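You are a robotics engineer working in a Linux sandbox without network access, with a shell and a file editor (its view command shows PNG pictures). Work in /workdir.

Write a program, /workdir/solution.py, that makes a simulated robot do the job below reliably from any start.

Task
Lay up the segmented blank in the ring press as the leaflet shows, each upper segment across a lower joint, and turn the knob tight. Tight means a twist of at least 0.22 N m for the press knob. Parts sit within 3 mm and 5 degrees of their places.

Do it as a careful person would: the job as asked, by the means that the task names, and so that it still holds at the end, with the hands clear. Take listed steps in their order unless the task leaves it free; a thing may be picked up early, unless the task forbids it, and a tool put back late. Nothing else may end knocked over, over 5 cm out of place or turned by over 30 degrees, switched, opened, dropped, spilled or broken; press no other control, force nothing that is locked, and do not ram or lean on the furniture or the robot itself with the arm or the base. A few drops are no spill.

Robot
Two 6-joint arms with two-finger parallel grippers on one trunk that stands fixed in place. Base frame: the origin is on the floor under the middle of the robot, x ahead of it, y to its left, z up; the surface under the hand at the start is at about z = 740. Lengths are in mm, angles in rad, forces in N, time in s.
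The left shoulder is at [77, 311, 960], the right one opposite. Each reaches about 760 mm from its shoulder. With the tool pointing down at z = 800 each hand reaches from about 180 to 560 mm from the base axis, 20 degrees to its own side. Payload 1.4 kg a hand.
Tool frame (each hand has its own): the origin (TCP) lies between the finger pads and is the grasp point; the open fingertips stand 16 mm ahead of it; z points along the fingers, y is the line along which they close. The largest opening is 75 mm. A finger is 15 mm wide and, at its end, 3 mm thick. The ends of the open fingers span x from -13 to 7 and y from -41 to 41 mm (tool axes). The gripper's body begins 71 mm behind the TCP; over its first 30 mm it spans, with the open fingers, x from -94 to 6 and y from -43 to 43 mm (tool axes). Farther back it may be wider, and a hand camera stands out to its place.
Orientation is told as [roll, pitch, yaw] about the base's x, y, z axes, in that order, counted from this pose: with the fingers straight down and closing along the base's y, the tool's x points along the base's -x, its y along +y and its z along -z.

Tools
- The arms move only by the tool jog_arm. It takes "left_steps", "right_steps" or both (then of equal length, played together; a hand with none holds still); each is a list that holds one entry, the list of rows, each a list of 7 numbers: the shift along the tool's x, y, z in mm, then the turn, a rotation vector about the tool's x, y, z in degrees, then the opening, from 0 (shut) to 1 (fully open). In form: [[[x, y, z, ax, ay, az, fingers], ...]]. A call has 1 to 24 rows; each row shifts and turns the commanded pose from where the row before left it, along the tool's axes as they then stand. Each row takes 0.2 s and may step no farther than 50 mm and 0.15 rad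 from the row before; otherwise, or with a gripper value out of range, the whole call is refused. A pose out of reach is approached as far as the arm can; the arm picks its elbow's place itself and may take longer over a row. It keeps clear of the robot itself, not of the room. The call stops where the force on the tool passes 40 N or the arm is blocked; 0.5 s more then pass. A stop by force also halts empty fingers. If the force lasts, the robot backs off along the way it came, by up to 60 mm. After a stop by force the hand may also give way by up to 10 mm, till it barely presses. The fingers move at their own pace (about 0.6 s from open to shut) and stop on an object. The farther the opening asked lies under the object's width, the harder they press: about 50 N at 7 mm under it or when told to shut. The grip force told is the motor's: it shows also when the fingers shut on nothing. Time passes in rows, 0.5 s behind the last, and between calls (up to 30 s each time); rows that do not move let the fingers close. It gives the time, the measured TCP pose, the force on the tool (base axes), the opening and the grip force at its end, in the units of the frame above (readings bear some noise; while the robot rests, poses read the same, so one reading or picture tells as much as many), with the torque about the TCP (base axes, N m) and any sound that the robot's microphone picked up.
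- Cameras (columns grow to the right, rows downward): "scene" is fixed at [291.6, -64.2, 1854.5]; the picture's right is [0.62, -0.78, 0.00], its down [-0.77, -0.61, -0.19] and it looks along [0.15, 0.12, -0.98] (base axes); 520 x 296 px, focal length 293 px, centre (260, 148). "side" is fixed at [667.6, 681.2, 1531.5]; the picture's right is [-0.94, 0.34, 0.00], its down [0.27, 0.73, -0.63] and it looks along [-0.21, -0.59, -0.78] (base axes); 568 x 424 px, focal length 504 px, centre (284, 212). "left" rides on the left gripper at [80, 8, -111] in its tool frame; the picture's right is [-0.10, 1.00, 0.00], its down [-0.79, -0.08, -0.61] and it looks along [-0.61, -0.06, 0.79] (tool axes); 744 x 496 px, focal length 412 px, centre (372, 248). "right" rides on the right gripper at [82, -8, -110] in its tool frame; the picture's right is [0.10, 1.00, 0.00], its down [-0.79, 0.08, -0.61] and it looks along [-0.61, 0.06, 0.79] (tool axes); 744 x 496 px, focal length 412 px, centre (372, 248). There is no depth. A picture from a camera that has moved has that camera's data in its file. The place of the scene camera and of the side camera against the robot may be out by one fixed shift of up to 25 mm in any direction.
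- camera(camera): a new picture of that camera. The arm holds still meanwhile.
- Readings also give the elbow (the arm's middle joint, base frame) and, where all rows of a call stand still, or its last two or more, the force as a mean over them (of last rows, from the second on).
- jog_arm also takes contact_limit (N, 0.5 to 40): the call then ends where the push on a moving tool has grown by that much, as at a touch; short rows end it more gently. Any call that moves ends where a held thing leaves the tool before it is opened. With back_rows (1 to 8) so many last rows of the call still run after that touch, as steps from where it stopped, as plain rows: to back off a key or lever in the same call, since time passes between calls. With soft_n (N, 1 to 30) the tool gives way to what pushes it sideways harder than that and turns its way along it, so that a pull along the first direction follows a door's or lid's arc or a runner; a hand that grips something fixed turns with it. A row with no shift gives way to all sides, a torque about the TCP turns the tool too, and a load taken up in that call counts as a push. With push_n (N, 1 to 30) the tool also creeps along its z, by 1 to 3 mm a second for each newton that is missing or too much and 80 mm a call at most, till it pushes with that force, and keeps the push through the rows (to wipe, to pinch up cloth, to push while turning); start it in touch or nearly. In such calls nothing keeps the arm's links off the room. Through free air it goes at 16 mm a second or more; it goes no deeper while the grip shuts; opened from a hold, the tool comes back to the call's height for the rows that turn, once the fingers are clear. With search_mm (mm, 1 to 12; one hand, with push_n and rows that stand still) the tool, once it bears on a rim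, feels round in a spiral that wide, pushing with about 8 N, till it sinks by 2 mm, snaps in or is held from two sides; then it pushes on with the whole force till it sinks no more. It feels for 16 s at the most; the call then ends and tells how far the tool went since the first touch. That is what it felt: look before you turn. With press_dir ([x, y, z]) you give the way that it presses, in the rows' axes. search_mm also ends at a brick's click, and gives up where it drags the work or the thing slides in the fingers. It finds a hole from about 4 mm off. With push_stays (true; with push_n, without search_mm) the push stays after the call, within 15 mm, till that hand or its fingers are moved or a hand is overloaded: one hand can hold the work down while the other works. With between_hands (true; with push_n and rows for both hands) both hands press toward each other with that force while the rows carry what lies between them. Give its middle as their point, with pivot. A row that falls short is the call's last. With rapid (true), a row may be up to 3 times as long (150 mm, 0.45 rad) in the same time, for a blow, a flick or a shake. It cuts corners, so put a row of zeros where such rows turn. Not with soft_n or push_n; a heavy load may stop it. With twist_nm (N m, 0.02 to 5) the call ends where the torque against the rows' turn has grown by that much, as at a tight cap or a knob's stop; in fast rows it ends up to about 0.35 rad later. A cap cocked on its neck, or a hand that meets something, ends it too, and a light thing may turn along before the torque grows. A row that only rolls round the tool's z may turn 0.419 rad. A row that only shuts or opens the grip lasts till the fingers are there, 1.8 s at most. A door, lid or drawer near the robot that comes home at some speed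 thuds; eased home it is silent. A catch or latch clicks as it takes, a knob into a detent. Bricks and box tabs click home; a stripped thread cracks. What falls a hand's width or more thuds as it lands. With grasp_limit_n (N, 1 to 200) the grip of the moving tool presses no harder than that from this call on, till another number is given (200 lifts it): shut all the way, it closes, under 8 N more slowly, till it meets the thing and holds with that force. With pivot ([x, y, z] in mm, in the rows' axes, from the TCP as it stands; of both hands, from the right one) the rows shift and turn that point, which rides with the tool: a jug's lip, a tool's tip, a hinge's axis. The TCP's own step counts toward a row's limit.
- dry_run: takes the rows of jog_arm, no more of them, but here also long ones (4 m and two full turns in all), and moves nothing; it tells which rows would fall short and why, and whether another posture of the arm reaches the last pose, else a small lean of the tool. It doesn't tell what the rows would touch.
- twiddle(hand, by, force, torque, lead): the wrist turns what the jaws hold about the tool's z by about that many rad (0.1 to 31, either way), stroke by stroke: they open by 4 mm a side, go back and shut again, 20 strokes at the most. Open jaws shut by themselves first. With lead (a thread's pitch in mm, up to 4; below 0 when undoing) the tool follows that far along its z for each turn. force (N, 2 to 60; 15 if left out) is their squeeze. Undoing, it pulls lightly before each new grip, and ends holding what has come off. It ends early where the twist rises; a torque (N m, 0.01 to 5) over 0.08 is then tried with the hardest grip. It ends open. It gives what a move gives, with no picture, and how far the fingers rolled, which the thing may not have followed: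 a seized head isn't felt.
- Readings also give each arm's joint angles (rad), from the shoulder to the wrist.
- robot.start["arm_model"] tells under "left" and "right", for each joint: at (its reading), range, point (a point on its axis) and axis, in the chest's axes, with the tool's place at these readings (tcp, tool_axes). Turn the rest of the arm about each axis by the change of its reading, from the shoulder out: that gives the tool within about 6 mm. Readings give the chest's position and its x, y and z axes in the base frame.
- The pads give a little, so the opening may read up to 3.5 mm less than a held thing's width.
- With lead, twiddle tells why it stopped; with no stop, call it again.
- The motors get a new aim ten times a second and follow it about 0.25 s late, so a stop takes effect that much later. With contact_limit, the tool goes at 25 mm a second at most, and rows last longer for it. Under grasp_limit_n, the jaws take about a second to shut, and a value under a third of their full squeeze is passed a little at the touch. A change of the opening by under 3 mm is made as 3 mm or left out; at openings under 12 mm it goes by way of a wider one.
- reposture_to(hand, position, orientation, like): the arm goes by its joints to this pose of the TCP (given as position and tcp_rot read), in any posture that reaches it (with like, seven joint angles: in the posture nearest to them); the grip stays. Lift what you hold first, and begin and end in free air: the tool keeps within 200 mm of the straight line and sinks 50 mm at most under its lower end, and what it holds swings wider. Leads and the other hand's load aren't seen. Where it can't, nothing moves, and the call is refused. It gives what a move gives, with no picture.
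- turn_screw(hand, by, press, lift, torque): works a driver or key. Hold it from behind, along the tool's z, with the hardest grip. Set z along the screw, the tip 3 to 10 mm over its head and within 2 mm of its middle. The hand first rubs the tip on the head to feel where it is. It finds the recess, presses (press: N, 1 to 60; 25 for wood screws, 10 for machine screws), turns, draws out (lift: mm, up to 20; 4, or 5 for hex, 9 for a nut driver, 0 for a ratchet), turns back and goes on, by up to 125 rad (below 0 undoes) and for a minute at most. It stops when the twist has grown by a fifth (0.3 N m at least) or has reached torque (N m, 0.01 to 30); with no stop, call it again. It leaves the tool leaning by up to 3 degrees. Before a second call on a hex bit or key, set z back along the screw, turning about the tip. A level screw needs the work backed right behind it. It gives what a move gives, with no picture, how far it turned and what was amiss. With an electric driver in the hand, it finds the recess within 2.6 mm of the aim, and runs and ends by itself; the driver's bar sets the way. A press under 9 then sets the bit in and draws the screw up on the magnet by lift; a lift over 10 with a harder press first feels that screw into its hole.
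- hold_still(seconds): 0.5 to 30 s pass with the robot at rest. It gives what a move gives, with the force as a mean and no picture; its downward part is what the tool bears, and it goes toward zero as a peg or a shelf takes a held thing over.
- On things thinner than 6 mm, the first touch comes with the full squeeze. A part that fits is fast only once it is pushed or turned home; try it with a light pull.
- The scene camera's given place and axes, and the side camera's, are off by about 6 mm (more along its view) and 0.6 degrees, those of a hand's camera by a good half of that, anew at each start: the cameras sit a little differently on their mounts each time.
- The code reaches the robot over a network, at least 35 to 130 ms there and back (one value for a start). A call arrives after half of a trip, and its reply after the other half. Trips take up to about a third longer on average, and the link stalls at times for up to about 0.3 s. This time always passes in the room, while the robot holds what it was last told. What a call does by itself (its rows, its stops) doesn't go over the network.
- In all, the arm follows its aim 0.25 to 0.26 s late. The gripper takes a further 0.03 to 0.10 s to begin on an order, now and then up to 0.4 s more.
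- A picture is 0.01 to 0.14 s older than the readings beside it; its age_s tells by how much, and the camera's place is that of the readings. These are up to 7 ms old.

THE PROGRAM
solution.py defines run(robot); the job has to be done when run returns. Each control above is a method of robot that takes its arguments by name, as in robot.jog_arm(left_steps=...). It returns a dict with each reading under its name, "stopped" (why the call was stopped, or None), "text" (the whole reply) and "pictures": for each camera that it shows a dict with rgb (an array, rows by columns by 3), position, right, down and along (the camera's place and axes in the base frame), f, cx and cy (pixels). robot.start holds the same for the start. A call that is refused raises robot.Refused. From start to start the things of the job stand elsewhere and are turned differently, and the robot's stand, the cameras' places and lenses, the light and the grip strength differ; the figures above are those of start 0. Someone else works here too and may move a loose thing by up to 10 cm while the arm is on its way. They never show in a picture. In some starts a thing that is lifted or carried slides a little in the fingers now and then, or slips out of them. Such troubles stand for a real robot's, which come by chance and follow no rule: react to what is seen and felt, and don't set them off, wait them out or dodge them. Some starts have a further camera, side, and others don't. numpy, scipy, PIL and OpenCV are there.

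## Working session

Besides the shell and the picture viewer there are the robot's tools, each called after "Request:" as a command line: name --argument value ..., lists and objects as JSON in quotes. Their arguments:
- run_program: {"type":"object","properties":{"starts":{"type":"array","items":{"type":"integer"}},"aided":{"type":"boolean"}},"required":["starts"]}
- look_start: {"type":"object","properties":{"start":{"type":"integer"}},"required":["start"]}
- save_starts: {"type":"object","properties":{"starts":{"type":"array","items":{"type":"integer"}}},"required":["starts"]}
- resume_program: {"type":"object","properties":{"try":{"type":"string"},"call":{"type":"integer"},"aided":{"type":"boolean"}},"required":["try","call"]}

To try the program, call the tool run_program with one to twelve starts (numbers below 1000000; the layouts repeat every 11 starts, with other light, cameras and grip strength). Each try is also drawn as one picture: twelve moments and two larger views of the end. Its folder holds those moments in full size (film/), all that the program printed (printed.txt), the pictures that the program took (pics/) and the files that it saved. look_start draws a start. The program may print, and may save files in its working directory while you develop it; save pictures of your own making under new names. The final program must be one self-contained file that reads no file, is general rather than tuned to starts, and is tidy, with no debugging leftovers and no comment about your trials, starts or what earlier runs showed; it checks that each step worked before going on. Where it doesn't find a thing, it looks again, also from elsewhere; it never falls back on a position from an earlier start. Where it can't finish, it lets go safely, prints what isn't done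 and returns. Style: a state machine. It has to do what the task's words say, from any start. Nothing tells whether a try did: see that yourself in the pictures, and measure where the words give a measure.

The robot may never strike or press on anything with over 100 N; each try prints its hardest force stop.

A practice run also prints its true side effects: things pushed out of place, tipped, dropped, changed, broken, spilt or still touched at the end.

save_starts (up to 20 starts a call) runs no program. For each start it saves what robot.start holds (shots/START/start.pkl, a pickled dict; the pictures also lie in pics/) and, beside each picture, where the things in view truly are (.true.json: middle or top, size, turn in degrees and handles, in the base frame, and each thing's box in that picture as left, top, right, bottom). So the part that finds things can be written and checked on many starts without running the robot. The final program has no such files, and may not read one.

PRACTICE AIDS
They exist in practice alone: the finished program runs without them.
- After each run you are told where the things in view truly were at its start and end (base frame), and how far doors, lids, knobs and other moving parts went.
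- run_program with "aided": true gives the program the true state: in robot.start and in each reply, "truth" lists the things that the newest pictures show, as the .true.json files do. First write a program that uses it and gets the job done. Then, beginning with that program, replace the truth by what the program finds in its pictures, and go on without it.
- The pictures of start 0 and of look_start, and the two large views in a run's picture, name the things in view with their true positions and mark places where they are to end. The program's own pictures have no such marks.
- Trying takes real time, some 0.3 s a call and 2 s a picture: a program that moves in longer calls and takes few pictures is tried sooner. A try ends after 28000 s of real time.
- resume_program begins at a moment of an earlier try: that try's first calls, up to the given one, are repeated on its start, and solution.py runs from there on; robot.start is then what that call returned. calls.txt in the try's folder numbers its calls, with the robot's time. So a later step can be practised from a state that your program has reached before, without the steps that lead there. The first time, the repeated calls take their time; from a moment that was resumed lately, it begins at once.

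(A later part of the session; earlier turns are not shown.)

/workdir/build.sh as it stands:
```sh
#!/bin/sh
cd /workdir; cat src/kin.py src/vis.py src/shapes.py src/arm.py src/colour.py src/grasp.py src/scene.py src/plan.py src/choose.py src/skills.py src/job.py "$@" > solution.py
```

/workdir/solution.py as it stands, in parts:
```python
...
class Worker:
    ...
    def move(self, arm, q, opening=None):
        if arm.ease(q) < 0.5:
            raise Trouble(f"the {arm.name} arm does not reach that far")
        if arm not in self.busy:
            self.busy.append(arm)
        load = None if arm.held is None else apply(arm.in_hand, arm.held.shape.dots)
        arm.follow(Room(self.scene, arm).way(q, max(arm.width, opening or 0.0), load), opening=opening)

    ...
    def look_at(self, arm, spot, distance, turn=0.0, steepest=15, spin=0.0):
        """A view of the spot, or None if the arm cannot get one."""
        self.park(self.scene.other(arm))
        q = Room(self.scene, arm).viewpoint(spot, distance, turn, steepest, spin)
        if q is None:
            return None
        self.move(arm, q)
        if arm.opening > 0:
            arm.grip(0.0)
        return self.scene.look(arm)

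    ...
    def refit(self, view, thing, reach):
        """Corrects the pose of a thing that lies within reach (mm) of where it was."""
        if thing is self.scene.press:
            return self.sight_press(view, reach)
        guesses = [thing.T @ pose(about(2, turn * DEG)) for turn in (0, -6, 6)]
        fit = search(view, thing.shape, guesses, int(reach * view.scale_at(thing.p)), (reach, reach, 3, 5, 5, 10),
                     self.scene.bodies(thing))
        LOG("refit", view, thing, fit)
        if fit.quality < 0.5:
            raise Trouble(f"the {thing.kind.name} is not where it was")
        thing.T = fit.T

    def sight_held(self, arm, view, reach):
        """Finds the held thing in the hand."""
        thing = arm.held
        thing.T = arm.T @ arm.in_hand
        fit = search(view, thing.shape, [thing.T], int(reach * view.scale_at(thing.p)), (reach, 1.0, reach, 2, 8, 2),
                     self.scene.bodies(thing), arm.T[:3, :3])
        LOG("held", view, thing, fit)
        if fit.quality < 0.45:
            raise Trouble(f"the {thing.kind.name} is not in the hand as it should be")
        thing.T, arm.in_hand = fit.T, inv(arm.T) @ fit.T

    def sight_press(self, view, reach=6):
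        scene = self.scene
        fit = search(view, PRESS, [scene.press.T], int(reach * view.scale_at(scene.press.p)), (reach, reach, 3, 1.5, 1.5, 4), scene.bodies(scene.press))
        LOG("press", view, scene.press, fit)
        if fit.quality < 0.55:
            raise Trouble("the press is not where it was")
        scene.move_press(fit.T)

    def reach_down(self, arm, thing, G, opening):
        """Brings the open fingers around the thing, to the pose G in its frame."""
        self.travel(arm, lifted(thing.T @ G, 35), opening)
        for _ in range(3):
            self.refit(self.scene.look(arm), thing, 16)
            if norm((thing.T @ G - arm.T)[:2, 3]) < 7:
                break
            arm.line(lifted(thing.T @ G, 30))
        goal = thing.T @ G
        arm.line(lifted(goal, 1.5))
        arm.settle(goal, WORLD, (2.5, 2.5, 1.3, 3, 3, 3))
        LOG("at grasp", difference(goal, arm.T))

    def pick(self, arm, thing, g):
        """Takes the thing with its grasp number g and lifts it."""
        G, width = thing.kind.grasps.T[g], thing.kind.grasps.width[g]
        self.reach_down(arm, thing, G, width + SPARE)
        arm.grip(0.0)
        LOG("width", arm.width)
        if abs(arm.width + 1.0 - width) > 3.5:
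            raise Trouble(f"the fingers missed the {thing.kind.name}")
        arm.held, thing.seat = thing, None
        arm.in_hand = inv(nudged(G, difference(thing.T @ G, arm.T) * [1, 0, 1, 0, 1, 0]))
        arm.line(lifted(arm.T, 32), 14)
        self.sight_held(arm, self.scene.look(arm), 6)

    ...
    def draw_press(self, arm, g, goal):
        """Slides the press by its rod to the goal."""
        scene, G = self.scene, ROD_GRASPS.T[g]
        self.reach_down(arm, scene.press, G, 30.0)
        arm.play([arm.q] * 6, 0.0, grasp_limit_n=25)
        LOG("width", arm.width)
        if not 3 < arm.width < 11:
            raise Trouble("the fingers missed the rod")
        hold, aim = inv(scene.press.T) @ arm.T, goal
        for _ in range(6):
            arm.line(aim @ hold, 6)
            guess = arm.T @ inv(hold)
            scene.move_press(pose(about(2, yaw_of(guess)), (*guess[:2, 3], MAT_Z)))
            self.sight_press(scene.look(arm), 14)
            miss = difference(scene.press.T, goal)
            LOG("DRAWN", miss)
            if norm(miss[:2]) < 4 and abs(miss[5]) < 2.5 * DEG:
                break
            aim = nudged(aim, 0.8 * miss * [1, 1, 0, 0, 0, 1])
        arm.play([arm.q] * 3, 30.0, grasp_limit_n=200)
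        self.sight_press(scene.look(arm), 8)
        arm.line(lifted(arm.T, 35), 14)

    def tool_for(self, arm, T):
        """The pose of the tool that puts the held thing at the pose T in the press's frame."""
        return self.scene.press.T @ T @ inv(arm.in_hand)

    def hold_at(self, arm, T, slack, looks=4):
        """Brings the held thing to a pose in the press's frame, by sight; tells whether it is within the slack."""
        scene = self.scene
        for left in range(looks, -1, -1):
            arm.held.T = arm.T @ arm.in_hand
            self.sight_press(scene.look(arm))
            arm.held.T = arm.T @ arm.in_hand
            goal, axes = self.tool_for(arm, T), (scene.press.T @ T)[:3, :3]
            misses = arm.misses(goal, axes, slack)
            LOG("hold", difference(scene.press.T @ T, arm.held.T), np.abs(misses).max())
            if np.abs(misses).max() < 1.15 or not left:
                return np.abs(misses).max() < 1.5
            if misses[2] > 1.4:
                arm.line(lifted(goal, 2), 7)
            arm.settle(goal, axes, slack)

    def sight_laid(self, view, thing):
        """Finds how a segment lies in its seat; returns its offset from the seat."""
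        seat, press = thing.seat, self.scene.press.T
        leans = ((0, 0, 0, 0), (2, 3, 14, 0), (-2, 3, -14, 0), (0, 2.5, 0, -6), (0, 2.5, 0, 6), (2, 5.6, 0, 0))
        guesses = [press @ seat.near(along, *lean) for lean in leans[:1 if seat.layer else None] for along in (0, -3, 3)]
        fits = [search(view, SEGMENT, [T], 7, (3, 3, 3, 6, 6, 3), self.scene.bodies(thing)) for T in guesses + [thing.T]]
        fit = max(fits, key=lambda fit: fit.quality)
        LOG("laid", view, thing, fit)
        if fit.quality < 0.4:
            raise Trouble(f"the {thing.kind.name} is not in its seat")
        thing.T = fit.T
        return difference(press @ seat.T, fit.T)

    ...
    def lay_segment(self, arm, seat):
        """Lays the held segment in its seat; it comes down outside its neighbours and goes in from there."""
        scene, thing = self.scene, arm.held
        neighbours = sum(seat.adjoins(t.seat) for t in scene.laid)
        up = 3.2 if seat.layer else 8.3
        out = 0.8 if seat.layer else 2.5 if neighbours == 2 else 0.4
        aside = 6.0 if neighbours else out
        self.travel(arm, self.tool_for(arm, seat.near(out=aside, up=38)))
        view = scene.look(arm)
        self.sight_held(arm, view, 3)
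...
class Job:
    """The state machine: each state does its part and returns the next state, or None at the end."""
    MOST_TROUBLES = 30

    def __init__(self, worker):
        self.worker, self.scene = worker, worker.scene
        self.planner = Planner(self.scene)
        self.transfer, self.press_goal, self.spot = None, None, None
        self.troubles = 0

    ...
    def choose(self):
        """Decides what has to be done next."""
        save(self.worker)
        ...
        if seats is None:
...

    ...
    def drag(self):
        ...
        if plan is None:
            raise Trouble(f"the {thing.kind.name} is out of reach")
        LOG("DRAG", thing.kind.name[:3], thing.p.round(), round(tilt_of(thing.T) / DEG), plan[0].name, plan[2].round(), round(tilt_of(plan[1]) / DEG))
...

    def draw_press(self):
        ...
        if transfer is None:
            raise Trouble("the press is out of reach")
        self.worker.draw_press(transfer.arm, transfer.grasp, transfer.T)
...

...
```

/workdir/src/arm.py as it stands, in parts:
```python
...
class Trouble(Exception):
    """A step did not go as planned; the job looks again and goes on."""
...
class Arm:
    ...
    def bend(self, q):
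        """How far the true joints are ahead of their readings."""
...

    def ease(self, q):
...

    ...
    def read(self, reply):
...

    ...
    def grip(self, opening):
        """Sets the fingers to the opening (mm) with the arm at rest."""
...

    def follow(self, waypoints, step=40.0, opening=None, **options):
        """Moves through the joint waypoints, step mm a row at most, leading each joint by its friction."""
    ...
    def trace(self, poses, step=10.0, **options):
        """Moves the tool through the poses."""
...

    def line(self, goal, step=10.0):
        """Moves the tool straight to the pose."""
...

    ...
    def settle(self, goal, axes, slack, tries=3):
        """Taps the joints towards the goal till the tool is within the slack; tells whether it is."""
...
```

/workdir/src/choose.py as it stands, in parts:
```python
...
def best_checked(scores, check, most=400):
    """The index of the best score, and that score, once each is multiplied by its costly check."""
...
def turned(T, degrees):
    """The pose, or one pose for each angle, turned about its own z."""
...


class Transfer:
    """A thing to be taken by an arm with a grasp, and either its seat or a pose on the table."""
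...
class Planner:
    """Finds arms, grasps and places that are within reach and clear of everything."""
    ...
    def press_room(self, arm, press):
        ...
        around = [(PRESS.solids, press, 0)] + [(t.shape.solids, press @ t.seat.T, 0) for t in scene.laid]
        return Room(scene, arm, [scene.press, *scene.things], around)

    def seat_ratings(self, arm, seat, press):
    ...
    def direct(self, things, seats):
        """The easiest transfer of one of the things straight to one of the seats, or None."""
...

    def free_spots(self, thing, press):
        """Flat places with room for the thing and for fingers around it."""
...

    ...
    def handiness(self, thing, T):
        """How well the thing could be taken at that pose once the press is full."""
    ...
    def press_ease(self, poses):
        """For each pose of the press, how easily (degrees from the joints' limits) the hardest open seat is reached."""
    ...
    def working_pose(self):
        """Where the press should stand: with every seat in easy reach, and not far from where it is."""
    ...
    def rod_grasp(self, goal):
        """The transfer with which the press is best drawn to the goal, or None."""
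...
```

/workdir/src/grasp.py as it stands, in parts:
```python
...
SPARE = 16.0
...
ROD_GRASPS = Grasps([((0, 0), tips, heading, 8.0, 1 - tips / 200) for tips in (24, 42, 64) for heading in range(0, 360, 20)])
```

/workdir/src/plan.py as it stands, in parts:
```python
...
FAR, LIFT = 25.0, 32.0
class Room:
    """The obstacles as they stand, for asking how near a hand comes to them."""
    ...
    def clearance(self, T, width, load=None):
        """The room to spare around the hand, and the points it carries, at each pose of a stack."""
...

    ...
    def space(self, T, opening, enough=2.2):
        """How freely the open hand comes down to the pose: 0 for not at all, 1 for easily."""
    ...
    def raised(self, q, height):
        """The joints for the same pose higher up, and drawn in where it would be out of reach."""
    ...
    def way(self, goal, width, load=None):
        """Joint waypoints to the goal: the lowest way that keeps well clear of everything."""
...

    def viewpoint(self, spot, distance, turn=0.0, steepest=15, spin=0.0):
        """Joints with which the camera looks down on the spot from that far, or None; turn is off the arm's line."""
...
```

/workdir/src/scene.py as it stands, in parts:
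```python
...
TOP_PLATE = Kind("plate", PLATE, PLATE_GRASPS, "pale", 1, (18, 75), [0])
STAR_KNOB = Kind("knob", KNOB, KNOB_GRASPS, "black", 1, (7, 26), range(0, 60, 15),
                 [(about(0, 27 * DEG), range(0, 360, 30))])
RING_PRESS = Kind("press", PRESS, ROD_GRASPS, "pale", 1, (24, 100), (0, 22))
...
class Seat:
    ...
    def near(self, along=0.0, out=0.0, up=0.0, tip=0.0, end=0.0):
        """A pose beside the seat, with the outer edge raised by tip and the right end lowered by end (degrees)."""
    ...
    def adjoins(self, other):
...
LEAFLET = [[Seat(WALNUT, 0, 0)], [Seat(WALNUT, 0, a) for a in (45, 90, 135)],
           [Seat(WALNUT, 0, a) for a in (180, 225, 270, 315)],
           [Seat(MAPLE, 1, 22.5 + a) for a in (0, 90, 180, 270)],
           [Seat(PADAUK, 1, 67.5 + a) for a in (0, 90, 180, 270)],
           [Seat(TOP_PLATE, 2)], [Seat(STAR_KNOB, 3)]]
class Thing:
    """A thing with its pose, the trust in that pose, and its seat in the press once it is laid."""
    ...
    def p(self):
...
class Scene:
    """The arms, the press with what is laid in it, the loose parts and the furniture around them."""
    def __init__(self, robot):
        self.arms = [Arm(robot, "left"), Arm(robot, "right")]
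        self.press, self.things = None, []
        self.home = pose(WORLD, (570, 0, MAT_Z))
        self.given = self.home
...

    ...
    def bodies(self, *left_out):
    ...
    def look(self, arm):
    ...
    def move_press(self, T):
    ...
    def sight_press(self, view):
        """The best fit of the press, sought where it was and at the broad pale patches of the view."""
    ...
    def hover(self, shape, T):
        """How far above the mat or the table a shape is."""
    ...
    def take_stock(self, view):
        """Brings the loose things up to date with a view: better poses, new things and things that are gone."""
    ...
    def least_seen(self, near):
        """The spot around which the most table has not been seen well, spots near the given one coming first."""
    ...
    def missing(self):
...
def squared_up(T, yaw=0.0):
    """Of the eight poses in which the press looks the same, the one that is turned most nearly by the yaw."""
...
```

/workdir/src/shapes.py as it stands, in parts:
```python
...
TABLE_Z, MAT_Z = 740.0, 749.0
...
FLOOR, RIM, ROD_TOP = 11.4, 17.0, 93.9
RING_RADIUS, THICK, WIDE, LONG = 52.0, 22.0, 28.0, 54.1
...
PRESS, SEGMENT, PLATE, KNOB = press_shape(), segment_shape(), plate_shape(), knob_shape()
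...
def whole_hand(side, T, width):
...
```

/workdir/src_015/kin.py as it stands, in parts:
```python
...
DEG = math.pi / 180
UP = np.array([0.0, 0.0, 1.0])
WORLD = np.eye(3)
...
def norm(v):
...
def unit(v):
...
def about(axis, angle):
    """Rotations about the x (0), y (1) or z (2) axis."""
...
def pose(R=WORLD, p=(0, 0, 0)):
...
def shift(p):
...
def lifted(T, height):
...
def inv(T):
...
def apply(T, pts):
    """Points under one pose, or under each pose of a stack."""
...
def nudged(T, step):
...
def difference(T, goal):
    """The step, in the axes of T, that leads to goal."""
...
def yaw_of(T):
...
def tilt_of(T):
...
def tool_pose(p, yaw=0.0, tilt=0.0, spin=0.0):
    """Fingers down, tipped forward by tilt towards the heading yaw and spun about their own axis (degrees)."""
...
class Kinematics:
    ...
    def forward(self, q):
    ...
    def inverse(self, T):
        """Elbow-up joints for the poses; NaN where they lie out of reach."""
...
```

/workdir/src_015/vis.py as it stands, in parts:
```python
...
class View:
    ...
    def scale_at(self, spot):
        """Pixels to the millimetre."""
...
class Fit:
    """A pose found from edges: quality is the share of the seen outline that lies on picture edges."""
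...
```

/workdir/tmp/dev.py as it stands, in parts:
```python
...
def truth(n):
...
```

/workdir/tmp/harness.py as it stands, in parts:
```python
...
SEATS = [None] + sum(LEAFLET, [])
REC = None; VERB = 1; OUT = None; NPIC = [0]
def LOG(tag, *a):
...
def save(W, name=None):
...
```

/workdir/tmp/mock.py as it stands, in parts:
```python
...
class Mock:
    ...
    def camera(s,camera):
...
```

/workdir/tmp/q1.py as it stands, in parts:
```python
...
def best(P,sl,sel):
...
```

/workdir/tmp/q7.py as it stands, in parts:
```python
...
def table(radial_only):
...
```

```bash
cd /workdir && python3 - <<'E'
def sub(f,a,b,n=1):
    s=open(f).read();assert s.count(a)>=1,(f,a);open(f,'w').write(s.replace(a,b,n))
sub('src/choose.py','''        return Room(scene, arm, [scene.press, *scene.things], around)
''','''        return Room(scene, arm, [scene.press, *(t for t in scene.things if norm(t.p - press[:3, 3]) < 125 or t.seat)], around)
''')
sub('src/choose.py','''    def free_spots(self''','''    def best_turn(self, arm, seat):
        """The turn (degrees) of a round part about the rod with which the arm that holds it works best."""
        turns = np.arange(0, 360, 5)
        room, press = Room(self.scene, arm), self.scene.press.T
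        tools = np.array([press @ turned(seat.near(up=up), turns) @ inv(arm.in_hand) for up in (0, seat.travel + LIFT)])
        scores = arm.ease(arm.kin.inverse(tools)).min(0) - 0.1 * np.abs(arm.kin.inverse(tools[0])[:, 4]) / DEG
        index, _ = best_checked(np.nan_to_num(scores), lambda n: room.space(tools[0, n], arm.width + SPARE))
        if index is None:
            raise Trouble(f"the {seat.kind.name} is held in a way that does not reach the rod")
        return turns[index]

    def free_spots(self''')
sub('src/plan.py','''    def viewpoint(self''','''    def way_out(self, width):
        """Joint waypoints straight up to where the fingers may open or shut."""
        for height in range(int(LIFT), 130, 10):
            qs = np.array([self.raised(self.arm.q, h) for h in (height / 3, height)])
            if self.clearance(self.arm.kin.forward(qs[1:]), 0.0)[0] > 9 and self.clearance(self.arm.kin.forward(qs[1:]), width)[0] > 5:
                break
        return qs

    def viewpoint(self''')
E
cat > src/skills.py <<'E'


# --------------------------------------------------------------------------- moving and looking

class Mover:
    """Takes the arms around the scene and finds things with their cameras."""
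    PRESS_VIEWS = ((330, 0, 15, 0), (300, 35, 35, 20), (240, 0, 60, -30), (300, -35, 35, 30), (360, -15, 45, -35), (250, 15, 45, 0))

    def __init__(self, robot):
        self.scene = Scene(robot)
        self.arms = self.scene.arms
        self.busy = list(self.arms)
        self.random = np.random.default_rng(0)

    def room(self, arm):
        other = self.scene.other(arm)
        return Room(self.scene, arm, [other.held], whole_hand(other.side, other.T, other.width))

    def move(self, arm, q, opening=None):
        """Takes the arm to the joints by a free way."""
        if arm.ease(q) < 0.5:
            raise Trouble(f"the {arm.name} arm does not reach that far")
        if arm not in self.busy:
            self.busy.append(arm)
        load = None if arm.held is None else apply(arm.in_hand, arm.held.shape.dots)
        arm.follow(self.room(arm).way(q, max(arm.width, opening or 0.0), load), opening=opening)

    def travel(self, arm, T, opening=None):
        """Takes the tool to the pose, the other arm having made room."""
        self.park(self.scene.other(arm))
        self.move(arm, arm.kin.inverse(T), opening)

    def withdraw(self, arm):
        arm.follow(Room(self.scene, arm).way_out(arm.width), 14)

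    def park(self, arm):
        if arm in self.busy:
            self.move(arm, arm.kin.inverse(tool_pose((290, 470 * arm.side, 950), 35 * arm.side, 10)))
            self.busy.remove(arm)

    def nearest_arm(self, spot):
        free = [arm for arm in self.arms if arm.held is None]
        return min(free, key=lambda arm: norm(spot - arm.kin.base))

    def look_at(self, arm, spot, distance, turn=0.0, steepest=15, spin=0.0, alone=True):
        """A view of the spot, or None if the arm cannot get one."""
        if alone:
            self.park(self.scene.other(arm))
        q = self.room(arm).viewpoint(spot, distance, turn, steepest, spin)
        if q is None:
            return None
        self.move(arm, q)
        if arm.opening > 0:
            arm.grip(0.0)
        return self.scene.look(arm)

    def calibrate(self):
        """Finds the press, and the errors of both arms from how they see it; tells whether all views agree."""
        scene, sightings = self.scene, []

        def sight(arm, view):
            fit = scene.sight_press(view) if view is not None else Fit(None)
            if fit.quality > 0.7:
                sightings.append((arm, arm.joints, inv(view.T) @ squared_up(fit.T)))
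                scene.press = Thing(RING_PRESS, calibrate(self.arms, sightings)[0])
                if scene.first_sighting is None:
                    scene.first_sighting, scene.home = sightings[0], scene.press.T

        first_y = 60 if scene.press is None else scene.press.p[1]
        for distance, y in itertools.product((380, 320), (first_y, 220, -120, -260, 340)):
            spot = np.array([570, y, MAT_Z])
            if not sightings:
                sight(self.nearest_arm(spot), self.look_at(self.nearest_arm(spot), spot, distance))
        if not sightings:
            return False
        first = sightings[0][0]
        for arm, views in ((first, self.PRESS_VIEWS[:-1]), (scene.other(first), self.PRESS_VIEWS), (first, self.PRESS_VIEWS[-1:])):
            for view in views:
                sight(arm, self.look_at(arm, scene.press.p + 20 * UP, *view))
        misses = calibrate(self.arms, sightings)[1]
        arm, joints, seen = scene.first_sighting
        home = arm.kin.forward(joints + arm.bend(joints)) @ arm.mount @ seen
        scene.given = scene.press.T
        scene.home = scene.given if norm((home - scene.given)[:2, 3]) < 10 else shift((*home[:2, 3], MAT_Z))
        LOG("CAL", len(sightings), misses.max(), scene.press.p, (scene.home - scene.given)[:2, 3])
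        return misses.max() < 6 and all(sum(s[0] is arm for s in sightings) >= 3 for arm in self.arms)

    def survey(self):
        scene = self.scene
        for arm in sorted(self.arms, key=lambda arm: arm not in self.busy):
            ys = [y for y in scene.home[1, 3] + np.array([-360, -130, 130, 360]) if self.nearest_arm(np.array([500, y, MAT_Z])) is arm]
            for x, y in [(660, y) for y in ys] + [(370, y) for y in ys[::-1]]:
                view = self.look_at(arm, np.array([x, y, MAT_Z]), 340)
                if view is not None:
                    scene.take_stock(view)

    def look_over(self, spot, forget=0.0, vary=0.0):
        """Takes stock of the things around the spot, afresh of those within forget (mm); vary picks another view."""
        scene, arm = self.scene, self.nearest_arm(spot)
        turn, steepest, spin = vary * self.random.uniform((-30, -10, -20), (30, 20, 20))
        view = (self.look_at(arm, spot, 265, turn, 25 + int(steepest), spin) or self.look_at(arm, spot, 320)
                or self.look_at(arm, spot, 400))
        if view is not None:
            scene.things = [t for t in scene.things if t not in scene.loose or norm((t.p - spot)[:2]) >= forget]
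            scene.take_stock(view)

    def find_press(self):
        """Looks for the press from afar, with either arm."""
        scene = self.scene
        arms = sorted((arm for arm in self.arms if arm.held is None), key=lambda arm: arm not in self.busy)
        for arm, view in itertools.product(arms, ((330, 0, 25), (400, 25, 35), (300, -25, 45))):
            view = self.look_at(arm, scene.press.p + 20 * UP, *view)
            if view is not None and self.sees_press(view):
                return view
        raise Trouble("the press is not to be seen")

    def sees_press(self, view, reach=6):
        """Corrects the pose of the press, which is sought farther off if it is not within reach (mm)."""
        scene, press = self.scene, self.scene.press
        fit = search(view, PRESS, [press.T], int(reach * view.scale_at(press.p)), (reach, reach, 3, 1.5, 1.5, 4), scene.bodies(press))
        if fit.quality < 0.6:
            LOG("press?", fit.quality)
            fit = max(fit, scene.sight_press(view), key=lambda fit: fit.quality)
        LOG("press", view, press, fit)
        if fit.quality < 0.55 or tilt_of(fit.T) > 5 * DEG:
            return False
        scene.move_press(squared_up(fit.T, yaw_of(press.T)))
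        return True

    def refit(self, view, thing, reach):
        """Corrects the pose of a thing that lies within reach (mm) of where it was."""
        if thing is self.scene.press:
            if not self.sees_press(view, reach):
                raise Trouble("the press is not where it was")
            return
        ray = unit(thing.p - view.eye)
        guesses = [shift(ray * depth) @ turned(thing.T, turn) for turn in (0, -6, 6) for depth in (0, -5, 5)]
        fit = search(view, thing.shape, guesses, int(reach * view.scale_at(thing.p)), (reach, reach, 4, 6, 6, 10),
                     self.scene.bodies(thing), keep=5)
        LOG("refit", view, thing, fit)
        if fit.quality < 0.5:
            raise Trouble(f"the {thing.kind.name} is not where it was")
        thing.T = fit.T

    def sight_held(self, arm, view, reach):
        """Finds the held thing in the hand, where it may have slid and turned."""
        thing = arm.held
        thing.T = arm.T @ arm.in_hand
        others, axes = self.scene.bodies(thing), arm.T[:3, :3]
        fit = search(view, thing.shape, [thing.T], int(reach * view.scale_at(thing.p)), (reach, 1.0, reach, 2, 8, 2), others, axes)
        if fit.quality < 0.6:
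            swings = arm.T @ pose(about(1, np.array([0, -8, 8, -16, 16, -25, 25]) * DEG)) @ arm.in_hand
            wider = search(view, thing.shape, list(swings), int(12 * view.scale_at(thing.p)), (9, 2, 9, 5, 10, 5), others, axes, 5)
            fit = wider if wider.quality > fit.quality + 0.05 else fit
        LOG("held", view, thing, fit)
        if fit.quality < 0.42:
            raise Trouble(f"the {thing.kind.name} is not in the hand as it should be")
        thing.T, arm.in_hand = fit.T, inv(arm.T) @ fit.T


# --------------------------------------------------------------------------- handling loose things

class Handler(Mover):
    """Picks things up, puts them down and slides them over the table."""

    def reach_down(self, arm, thing, G, opening):
        """Brings the open fingers around the thing, to the pose G in its frame."""
        self.travel(arm, lifted(thing.T @ G, LIFT), opening)
        for _ in range(3):
            self.refit(self.scene.look(arm), thing, 16)
            if norm((thing.T @ G - arm.T)[:2, 3]) < 7:
                break
            arm.line(lifted(thing.T @ G, LIFT - 4))
        goal = thing.T @ G
        arm.line(lifted(goal, 1.5))
        arm.settle(goal, WORLD, (2.5, 2.5, 1.3, 3, 3, 3))
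        LOG("at grasp", difference(goal, arm.T))

    def pick(self, arm, thing, g):
        """Takes the thing with its grasp number g and lifts it."""
        G, width = thing.kind.grasps.T[g], thing.kind.grasps.width[g]
        self.reach_down(arm, thing, G, width + SPARE)
        arm.grip(0.0)
        LOG("width", arm.width)
        if abs(arm.width + 1.0 - width) > 3.5:
            raise Trouble(f"the fingers missed the {thing.kind.name}")
        arm.held, thing.seat = thing, None
        arm.in_hand = inv(nudged(G, difference(thing.T @ G, arm.T) * [1, 0, 1, 0, 1, 0]))
        arm.line(lifted(arm.T, LIFT - 2), 14)
        self.sight_held(arm, self.scene.look(arm), 6)

    def let_go(self, arm):
        thing, arm.held = arm.held, None
        thing.T = arm.T @ arm.in_hand
        arm.grip(arm.width + SPARE)

    def put_down(self, arm, g, T):
        """Sets the thing that is held with grasp number g down on the table at the pose."""
        scene, thing = self.scene, arm.held
        goal = T @ thing.kind.grasps.T[g]
        self.travel(arm, lifted(goal, LIFT))
        self.sight_held(arm, scene.look(arm), 3)
        arm.line(lifted(goal, -1.5 - min(scene.hover(thing.shape, goal @ arm.in_hand), 2.0)))
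        self.let_go(arm)
        thing.T = pose(about(2, yaw_of(thing.T)), (*thing.p[:2], T[2, 3]))
        self.withdraw(arm)
        self.refit(scene.look(arm), thing, 8)

    def rake(self, thing, arm, T, stroke):
        """Sets the shut fingers behind the thing at the pose T and draws them along the stroke."""
        before = thing.p
        self.travel(arm, lifted(T, 26), 0.0)
        self.refit(self.scene.look(arm), thing, 16)
        T = shift(thing.p - before) @ T
        arm.line(T, 7)
        arm.settle(T, WORLD, (3, 3, 2, 4, 4, 4), 2)
        rise = 0.0 if thing.T[2, 2] > 0.8 else 9.0
        path = [(0.3, 0.0), (0.65, rise), (1.0, rise), (0.93, rise + 3), (0.9, LIFT)]
        arm.trace([shift(share * stroke + height * UP) @ T for share, height in path], 6)
        thing.T = shift(stroke - 12 * unit(stroke)) @ thing.T

    def draw_press(self, arm, g, goal):
        """Slides the press by its rod to the goal."""
        scene, G = self.scene, ROD_GRASPS.T[g]
        self.reach_down(arm, scene.press, G, 30.0)
        arm.grip(0.0)
        LOG("width", arm.width)
        if not 3 < arm.width < 11:
            raise Trouble("the fingers missed the rod")
        hold, aim = inv(scene.press.T) @ arm.T, goal
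        for _ in range(5):
            arm.line(aim @ hold, 6)
            guess = arm.T @ inv(hold)
            scene.move_press(pose(about(2, yaw_of(guess)), (*guess[:2, 3], MAT_Z)))
            self.refit(scene.look(arm), scene.press, 14)
            miss = difference(scene.press.T, goal)
            LOG("DRAWN", miss)
            if norm(miss[:2]) < 6 and abs(miss[5]) < 3 * DEG:
                break
            hold = inv(scene.press.T) @ arm.T
            aim = nudged(goal, 0.3 * miss * [1, 1, 0, 0, 0, 1])
        arm.grip(30.0)
        self.refit(scene.look(arm), scene.press, 8)
        self.withdraw(arm)


# --------------------------------------------------------------------------- building up in the press

class Worker(Handler):
    """Lays the parts in the press."""

    def tool_for(self, arm, T):
        """The pose of the tool that puts the held thing at the pose T in the press's frame."""
        return self.scene.press.T @ T @ inv(arm.in_hand)

    def sight_over_press(self, arm, reach=6):
        """Finds the held thing and the press in one picture of the hand's own camera."""
        view = self.scene.look(arm)
        self.sight_held(arm, view, 3)
        self.refit(view, self.scene.press, reach)

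    def hold_at(self, arm, T, slack, sight, looks=4):
        """Brings the held thing to a pose in the press's frame, by sight; tells whether it is within the slack."""
        scene = self.scene
        for left in range(looks, -1, -1):
            sight(arm)
            goal, axes = self.tool_for(arm, T), (scene.press.T @ T)[:3, :3]
            misses = arm.misses(goal, axes, slack)
            LOG("hold", difference(scene.press.T @ T, arm.held.T), np.abs(misses).max())
            if np.abs(misses).max() < 1.15 or not left:
                return np.abs(misses).max() < 1.5
            if misses[2] > 1.4:
                arm.line(lifted(goal, 2), 7)
            arm.settle(goal, axes, slack)

    def fit_laid(self, view, thing):
        """The best fit of a segment in or on its seat."""
        seat, press = thing.seat, self.scene.press.T
        leans = ((0, 0, 0, 0), (2, 3, 14, 0), (-2, 3, -14, 0), (0, 2.5, 0, -6), (0, 2.5, 0, 6), (2, 5.6, 0, 0))
        guesses = [press @ seat.near(along, *lean) for lean in leans[:1 if seat.layer else None] for along in (0, -3, 3)]
        fits = [search(view, SEGMENT, [T], 7, (3, 3, 3, 6, 6, 3), self.scene.bodies(thing)) for T in guesses + [thing.T]]
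        fit = max(fits, key=lambda fit: fit.quality)
        LOG("laid", view, thing, fit)
        return fit

    def sight_laid(self, arm, thing):
        """Finds how a segment lies in its seat; returns its offset from the seat."""
        view = self.scene.look(arm)
        self.refit(view, self.scene.press, 6)
        fit = self.fit_laid(view, thing)
        if fit.quality < 0.35:
            raise Trouble(f"the {thing.kind.name} is not in its seat")
        thing.T = fit.T
        return difference(self.scene.press.T @ thing.seat.T, fit.T)

    @staticmethod
    def sits(offset):
        return norm(offset[:2]) < 2.3 and offset[2] < 1.5 and norm(offset[3:5]) < 3.5 * DEG and abs(offset[5]) < 3.2 * DEG

    def lay_segment(self, arm, seat):
        """Lays the held segment in its seat; it comes down outside its neighbours and goes in from there."""
        scene, thing = self.scene, arm.held
        neighbours = sum(seat.adjoins(t.seat) for t in scene.laid)
        up = 3.2 if seat.layer else 8.3
        out = 0.7 + 0.15 * neighbours if seat.layer else 2.5 if neighbours == 2 else 0.4
        aside = 6.0 if neighbours else out
        self.travel(arm, self.tool_for(arm, seat.near(out=aside, up=LIFT + 3)))
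        self.sight_over_press(arm, 12)
        above, goal = (self.tool_for(arm, seat.near(out=aside, up=height)) for height in (LIFT, up + 2))
        if not Room(scene, arm).space(self.tool_for(arm, seat.near(up=up)), arm.width + SPARE - 4):
            raise Trouble(f"the {thing.kind.name} is held in a way that leaves the hand no room")
        if norm((above - arm.T)[:3, 3]) > 12:
            arm.line(above)
        if neighbours:
            arm.settle(above, (scene.press.T @ seat.T)[:3, :3], (1.5, 3, 6, 3, 3, 2))
        arm.line(goal, 8)
        self.hold_at(arm, seat.near(out=out, up=up), (0.7, 0.6 if out < 2 else 1.4, 1.6, 2.5, 1.5, 1.3), self.sight_over_press)
        LOG("rel", difference(scene.press.T @ seat.T, thing.T))
        G = inv(arm.in_hand)
        self.let_go(arm)
        thing.seat = seat
        offset = self.sight_laid(arm, thing)
        if not seat.layer and offset[3] > 8 * DEG and abs(offset[0]) < 1.8 and arm.width < WIDE + 20:
            LOG("push", offset)
            for T in (seat.near(out=-SPARE / 2 - 3, up=4), seat.near(up=7)):
                arm.line(scene.press.T @ T @ G, 5)
            offset = self.sight_laid(arm, thing)
        LOG("LAID", thing.kind.name[:3], SEATS.index(seat), offset, self.sits(offset))
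        if not self.sits(offset):
            thing.seat, thing.failures = None, thing.failures + 1
        self.withdraw(arm)

    def inspect(self, layer):
        """Looks at a layer with both cameras and frees the seats whose segments do not sit; tells whether all do."""
        scene = self.scene
        things = [t for t in scene.laid if t.seat.layer == layer]
        sightings = {thing: [] for thing in things}
        for arm in sorted(self.arms, key=lambda arm: arm not in self.busy):
            view = self.look_at(arm, scene.press.p + 35 * UP, 260, steepest=20)
            if view is not None and self.sees_press(view, 12):
                for thing in things:
                    fit = self.fit_laid(view, thing)
                    sightings[thing].append((fit.quality * fit.seen, difference(scene.press.T @ thing.seat.T, fit.T)))
        for thing, seen in sightings.items():
            if not seen:
                raise Trouble("the press is not to be seen")
            weight, offset = max(seen, key=lambda entry: entry[0])
            LOG("insp", SEATS.index(thing.seat), *[x for s in seen for x in s])
            thing.T = nudged(scene.press.T @ thing.seat.T, offset)
            if not any(self.sits(offset) for w, offset in seen if w > max(0.6 * weight, 0.1)):
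                LOG("UNSEATED", SEATS.index(thing.seat), weight, offset)
                thing.seat, thing.failures = None, thing.failures + 1
        return all(thing.seat for thing in things)

    def sight_from_aside(self, arm):
        """Places the press against the held thing as the other arm's camera sees the two."""
        scene, thing = self.scene, arm.held
        view = scene.look(scene.other(arm))
        thing.T = expected = arm.T @ arm.in_hand
        guesses = [shift(unit(thing.p - view.eye) * depth) @ expected for depth in (0, -6, 6, -12, 12)]
        fit = search(view, thing.shape, guesses, int(16 * view.scale_at(thing.p)), (12, 12, 8, 4, 4, 0.1), keep=5)
        LOG("held", view, thing, fit)
        if fit.quality < 0.5:
            raise Trouble(f"the {thing.kind.name} is not to be seen over the rod")
        thing.T = fit.T
        scene.move_press(fit.T @ inv(expected) @ scene.press.T)
        self.refit(view, scene.press, 16)
        scene.move_press(expected @ inv(fit.T) @ scene.press.T)
        thing.T = expected

    def watch(self, arm):
        """Has the other arm look at the rod from its side."""
        watcher = self.scene.other(arm)
        for view in ((290, 0, 45), (320, 0, 40), (290, 20 * watcher.side, 45), (370, 0, 45)):
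            if self.look_at(watcher, self.scene.press.p + 60 * UP, *view, alone=False) is not None:
                return
        raise Trouble(f"the {watcher.name} camera gets no view of the rod")

    def lay_plate(self, arm, seat, turn):
        """Threads the held plate on the rod and lowers it on the ring."""
        scene, thing = self.scene, arm.held

        def at(up):
            return turned(seat.near(up=up), turn)

        def height():
            return difference(scene.press.T @ seat.T, thing.T)[2]

        self.travel(arm, self.tool_for(arm, at(seat.travel + 22)))
        self.sight_held(arm, scene.look(arm), 3)
        self.watch(arm)
        self.sight_from_aside(arm)
        for _ in range(7):
            arm.line(self.tool_for(arm, at(seat.travel + 5)), 6)
            self.hold_at(arm, at(seat.travel + 3), (0.6, 0.6, 1.6, 1.2, 1.2, 20), self.sight_from_aside)
            arm.line(self.tool_for(arm, at(seat.travel - 12)), 4)
            self.sight_from_aside(arm)
            LOG("PLATE", difference(scene.press.T @ at(seat.travel), thing.T))
            if height() < seat.travel - 3.5:
                break
        else:
            raise Trouble("the plate does not go on the rod")
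        for over in (2, 4, 8, 12):
            arm.line(self.tool_for(arm, at(-over)), 5)
            self.sight_from_aside(arm)
            LOG("PLATE", difference(scene.press.T @ at(0), thing.T))
            if height() < 2.5:
                break
        self.let_go(arm)
        thing.seat, thing.T = seat, scene.press.T @ at(0)
        self.withdraw(arm)
E
cat > src/job.py <<'E'


# --------------------------------------------------------------------------- the job

class Job:
    """The state machine: each state does its part and returns the next state, or None at the end."""
    MOST_STATES, MOST_FAILURES, MOST_SEARCHES = 400, 12, 24

    def __init__(self, worker):
        self.worker, self.scene = worker, worker.scene
        self.planner = Planner(self.scene)
        self.transfer, self.press_goal = None, None
        self.checked = set()
        self.calibrations = self.searches = 0
        self.spot = np.array([570, 0, MAT_Z])

    def run(self, state):
        for _ in range(self.MOST_STATES):
            try:
                LOG("state", state.__name__)
                state = state()
            except Trouble as trouble:
                LOG("TROUBLE", trouble)
                state = self.recover
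            if state is None or STOP(self):
                break

    def calibrate(self):
        self.calibrations += 1
        if self.worker.calibrate() or self.calibrations > 3:
            return self.survey if self.scene.press is not None else None
        return self.calibrate

    def survey(self):
        self.worker.survey()
        LOG("FOUND", len(self.scene.things), [k.name for k in self.scene.missing()])
        return self.choose

    def search(self):
        """Looks where the table has been seen least."""
        self.searches += 1
        self.worker.look_over(self.scene.least_seen(self.spot), vary=1.0)
        LOG("SEARCH", [k.name for k in self.scene.missing()])
        return self.choose

    def choose(self):
        """Decides what has to be done next."""
        save(self.worker)
        scene, planner = self.scene, self.planner
        seats = next(filter(None, map(scene.open_seats, LEAFLET)), None)
        if seats is None:
            return self.tighten
        if any(t.failures > self.MOST_FAILURES for t in [scene.press, *scene.things]):
            return None
        kind, layer = seats[0].kind, seats[0].layer
        things = [t for t in scene.loose if t.kind is kind]
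        if not scene.missing():
            self.searches = 0
        elif self.searches < (self.MOST_SEARCHES // 3 if things else self.MOST_SEARCHES):
            return self.search
        if not things:
            return None
        strays = [t for t in scene.loose if norm((t.p - scene.press.p)[:2]) < 90]
        if strays:
            return self.bring(strays[:1], seats)
        if layer in (1, 2) and layer - 1 not in self.checked:
            return self.inspect
        if self.press_goal is None and planner.press_ease(scene.press.T[None])[0] < 12 - 2 * scene.press.failures:
            self.press_goal = planner.working_pose()
        if self.press_goal is not None:
            blockers = planner.blockers(self.press_goal)
            return self.shift_aside(blockers[0]) if blockers else self.draw_press
        for thing in scene.loose:
            if thing.failures < self.MOST_FAILURES / 2 and planner.handiness(thing, thing.T) < 0.3:
                return self.shift_aside(thing)
        return self.bring(things, seats)

    def bring(self, things, seats):
        if things[0].kind is seats[0].kind:
            self.transfer = self.planner.direct(things, seats)
            if self.transfer is not None:
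                return self.pick
        return self.shift_aside(min(things, key=lambda t: norm(t.p - self.scene.press.p) + 100 * t.failures))

    def staging(self, thing, begun=None):
        scene = self.scene
        seats = next(step for step in map(scene.open_seats, LEAFLET) if step and step[0].kind is thing.kind)
        return self.planner.staging(thing, seats, scene.press.T if self.press_goal is None else self.press_goal, begun)

    def shift_aside(self, thing):
        """Has the thing put on a free spot, or raked if it cannot be grasped."""
        thing.failures += 0.5
        self.transfer = self.staging(thing) if thing.T[2, 2] > 0.8 else None
        if self.transfer is not None:
            return self.pick
        self.transfer = Transfer(thing, None, None)
        return self.rake

    def pick(self):
        transfer = self.transfer
        self.spot = transfer.thing.p
        LOG("pick", transfer.thing.kind.name[:3], transfer.thing.p[:2].round(), transfer.arm.name, transfer.grasp, transfer.seat and SEATS.index(transfer.seat))
        self.worker.pick(transfer.arm, transfer.thing, transfer.grasp)
        if transfer.seat is None:
            return self.put_down
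        return {TOP_PLATE: self.lay_plate, STAR_KNOB: self.start_knob}.get(transfer.thing.kind, self.lay_segment)

    def put_down(self):
        transfer = self.transfer
        self.worker.put_down(transfer.arm, transfer.grasp, transfer.T)
        LOG("STAGED", transfer.thing.kind.name[:3], transfer.thing.p.round())
        return self.choose

    def lay_segment(self):
        self.checked.discard(self.transfer.seat.layer)
        self.worker.lay_segment(self.transfer.arm, self.transfer.seat)
        return self.choose

    def inspect(self):
        layer = max(t.seat.layer for t in self.scene.laid)
        if self.worker.inspect(layer):
            self.checked.add(layer)
        return self.choose

    def lay_plate(self):
        arm, seat = self.transfer.arm, self.transfer.seat
        self.worker.lay_plate(arm, seat, self.planner.best_turn(arm, seat))
        return self.choose

    def start_knob(self):
        return None

    def tighten(self):
        return None

    def rake(self):
        thing = self.transfer.thing
        self.spot = before = thing.p
        plan = self.planner.rake(thing)
        if plan is None:
            raise Trouble(f"the {thing.kind.name} is out of reach")
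        LOG("RAKE", thing.kind.name[:3], thing.p.round(), round(tilt_of(thing.T) / DEG), plan[0].name, plan[2][:2].round(), round(tilt_of(plan[1]) / DEG))
        self.worker.rake(thing, *plan)
        self.worker.look_over(thing.p, 30, vary=0.5)
        for t in self.scene.loose:
            if t.kind is thing.kind and norm(t.p - thing.p) < 80: LOG("  NOW", t.p - before, round(tilt_of(t.T) / DEG))
        return self.choose

    def draw_press(self):
        self.transfer, self.press_goal = self.planner.rod_grasp(self.press_goal), None
        self.spot = self.scene.press.p
        self.scene.press.failures += 1
        if self.transfer is None:
            raise Trouble("the press is out of reach")
        self.worker.draw_press(self.transfer.arm, self.transfer.grasp, self.transfer.T)
        return self.choose

    def recover(self):
        """After any trouble: frees the hands and looks again at the press and at the place of the trouble."""
        scene, worker, transfer = self.scene, self.worker, self.transfer
        if transfer is not None:
            transfer.thing.failures += 1
        for arm in scene.arms:
            if arm.held is not None and arm.width < 12:
                LOG("LOST", arm.held.kind.name)
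                scene.things.remove(arm.held)
                self.spot, arm.held = arm.T[:3, 3] * (1, 1, 0) + MAT_Z * UP, None
                scene.unseen[:] = 1.0
            if arm.held is None and arm.opening == 0 and arm.width > 3:
                arm.grip(arm.width + SPARE)
            if arm in worker.busy and arm.T[2, 3] < MAT_Z + ROD_TOP + 20:
                worker.withdraw(arm)
        if transfer is not None and transfer.arm is not None and transfer.arm.held is not None:
            self.transfer = self.staging(transfer.thing, transfer)
            return self.put_down if self.transfer is not None else None
        if norm((self.spot - scene.press.p)[:2]) > 60:
            worker.look_over(self.spot, 35, vary=1.0)
        scene.take_stock(worker.find_press())
        return self.choose
E
python3 - <<'E'
def sub(f,a,b,n=1):
    s=open(f).read();assert s.count(a)>=1,(f,a);open(f,'w').write(s.replace(a,b,n))
sub('/workdir/src/scene.py','''        self.press, self.things = None, []
''','''        self.press, self.things, self.first_sighting = None, [], None
''')
E
cat >> tmp/harness.py <<'E'
LIMIT = [1500]
def STOP(J):
    if REC.t > LIMIT[0]: print('dev limit'); return True
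    return False
E
cat tmp/mock.py
```

```text
import sys,pickle,runpy,os,numpy as np,math
sys.path.insert(0,'/workdir/src')
from kin import *
class Mock:
    class Refused(Exception): pass
    def __init__(s,n):
        s.start=pickle.load(open(f'/workdir/shots/{n}/start.pkl','rb'));s.t=0;s.calls=0;s.pics=0
        s.K={'left':Kinematics(1),'right':Kinematics(-1)};s.T={};s.w={};s.q={};s.M={}
        for h in s.K:
            e=s.start[h+'_tcp_rot'];s.T[h]=pose(about(2,e[2])@about(1,e[1])@about(0,e[0])@TOOL_DOWN,s.start[h+'_position']);s.w[h]=75
            p=s.start['pictures'][h];s.M[h]=inv(s.T[h])@pose(np.c_[p['right'],p['down'],p['along']],p['position'])
    def reply(s):
        r=dict(stopped=None,text='',time=s.t,pictures={});s.calls+=1
        for h,k in s.K.items():
            q=k.inverse(s.T[h]);e=Rotation.from_matrix(s.T[h][:3,:3]@TOOL_DOWN).as_euler('xyz')
            r.update({h+'_position':list(s.T[h][:3,3]),h+'_tcp_rot':list(e),h+'_wrist_force':[0,0,0],h+'_moment':[0,0,0],h+'_grip_width':s.w[h],h+'_finger_force':0,
              h+'_joint angles':[-k.side*q[0],q[1],0,q[2],q[3],k.side*q[4]+math.pi/2,-k.side*q[5]]})
        return r
    def jog_arm(s,left_steps=None,right_steps=None,rapid=False,**kw):
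        for h,st in (('left',left_steps),('right',right_steps)):
            if st is None: continue
            assert 1<=len(st[0])<=24;n=len(st[0]);f=3 if rapid else 1
            for row in st[0]:
                assert np.linalg.norm(row[:3])<=50*f and np.radians(np.linalg.norm(row[3:6]))<=.15*f and 0<=row[6]<=1,row
                s.T[h]=s.T[h]@pose(rot(np.radians(row[3:6])),row[:3]);s.w[h]=row[6]*75
                q=s.K[h].inverse(s.T[h])
                if s.K[h].ease(q)<0: print('MOCK: out of range',h,s.T[h][:3,3],q)
        s.t+=.2*n+.6
        return s.reply()
    def reposture_to(s,hand,position,orientation,like=None):
        e=orientation;s.T[hand]=pose(about(2,e[2])@about(1,e[1])@about(0,e[0])@TOOL_DOWN,position);return s.reply()
    def hold_still(s,seconds): s.t+=seconds;return s.reply()
    def camera(s,camera):
        s.pics+=1;p=dict(s.start['pictures'][camera])
        if camera in s.M: C=s.T[camera]@s.M[camera];p.update(position=C[:3,3],right=C[:3,0],down=C[:3,1],along=C[:3,2])
        return dict(stopped=None,text='',pictures={camera:p})
if __name__=='__main__':
    os.makedirs('/tmp/mock',exist_ok=True);os.chdir('/tmp/mock')
    for n in sys.argv[1:]:
        m=Mock(int(n));runpy.run_path('/workdir/solution.py')['run'](m);print('mock',n,'t',m.t,'calls',m.calls,'pics',m.pics)
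```

```bash
cd /workdir && python3 - <<'E'
import sys;sys.path.insert(0,'tmp')
from dev import *
import collections
print(collections.Counter(t['name'] for t in truth(0)))
for t in truth(0):
    if 'segment' not in t['name']: print(t)
E
ls runs/014_start*/ | head -30; sed -n 1,5p runs/015_start8/calls.txt
```

```text
Counter({'walnut segment': 8, 'maple segment': 4, 'padauk segment': 3, 'ring press': 1})
{'name': 'ring press', 'centre': [570.0, 0.0, 796.0], 'size': [176.0, 176.0, 94.0], 'yaw': -90.0, 'tilt': 0, 'foot_top_z': [749.0, 843.0], 'box': [0, 293, 119, 399]}
runs/014_start5/:
calls.txt
film
film.png
log.txt
pics
printed.txt
solution.py
state199.pkl
state223.pkl
state47.pkl
v0050.jpg
v0055.jpg
v0057.jpg
v0059.jpg
v0064.jpg
v0067.jpg
v0069.jpg
v0072.jpg
v0077.jpg
v0079.jpg
v0081.jpg
v0083.jpg
v0085.jpg
v0088.jpg
v0091.jpg
v0098.jpg
v0099.jpg
v0101.jpg
v0104.jpg
1 3.1 s jog_arm
2 5.8 s jog_arm
3 7.0 s jog_arm
4 7.1 s camera
5 9.5 s jog_arm
```

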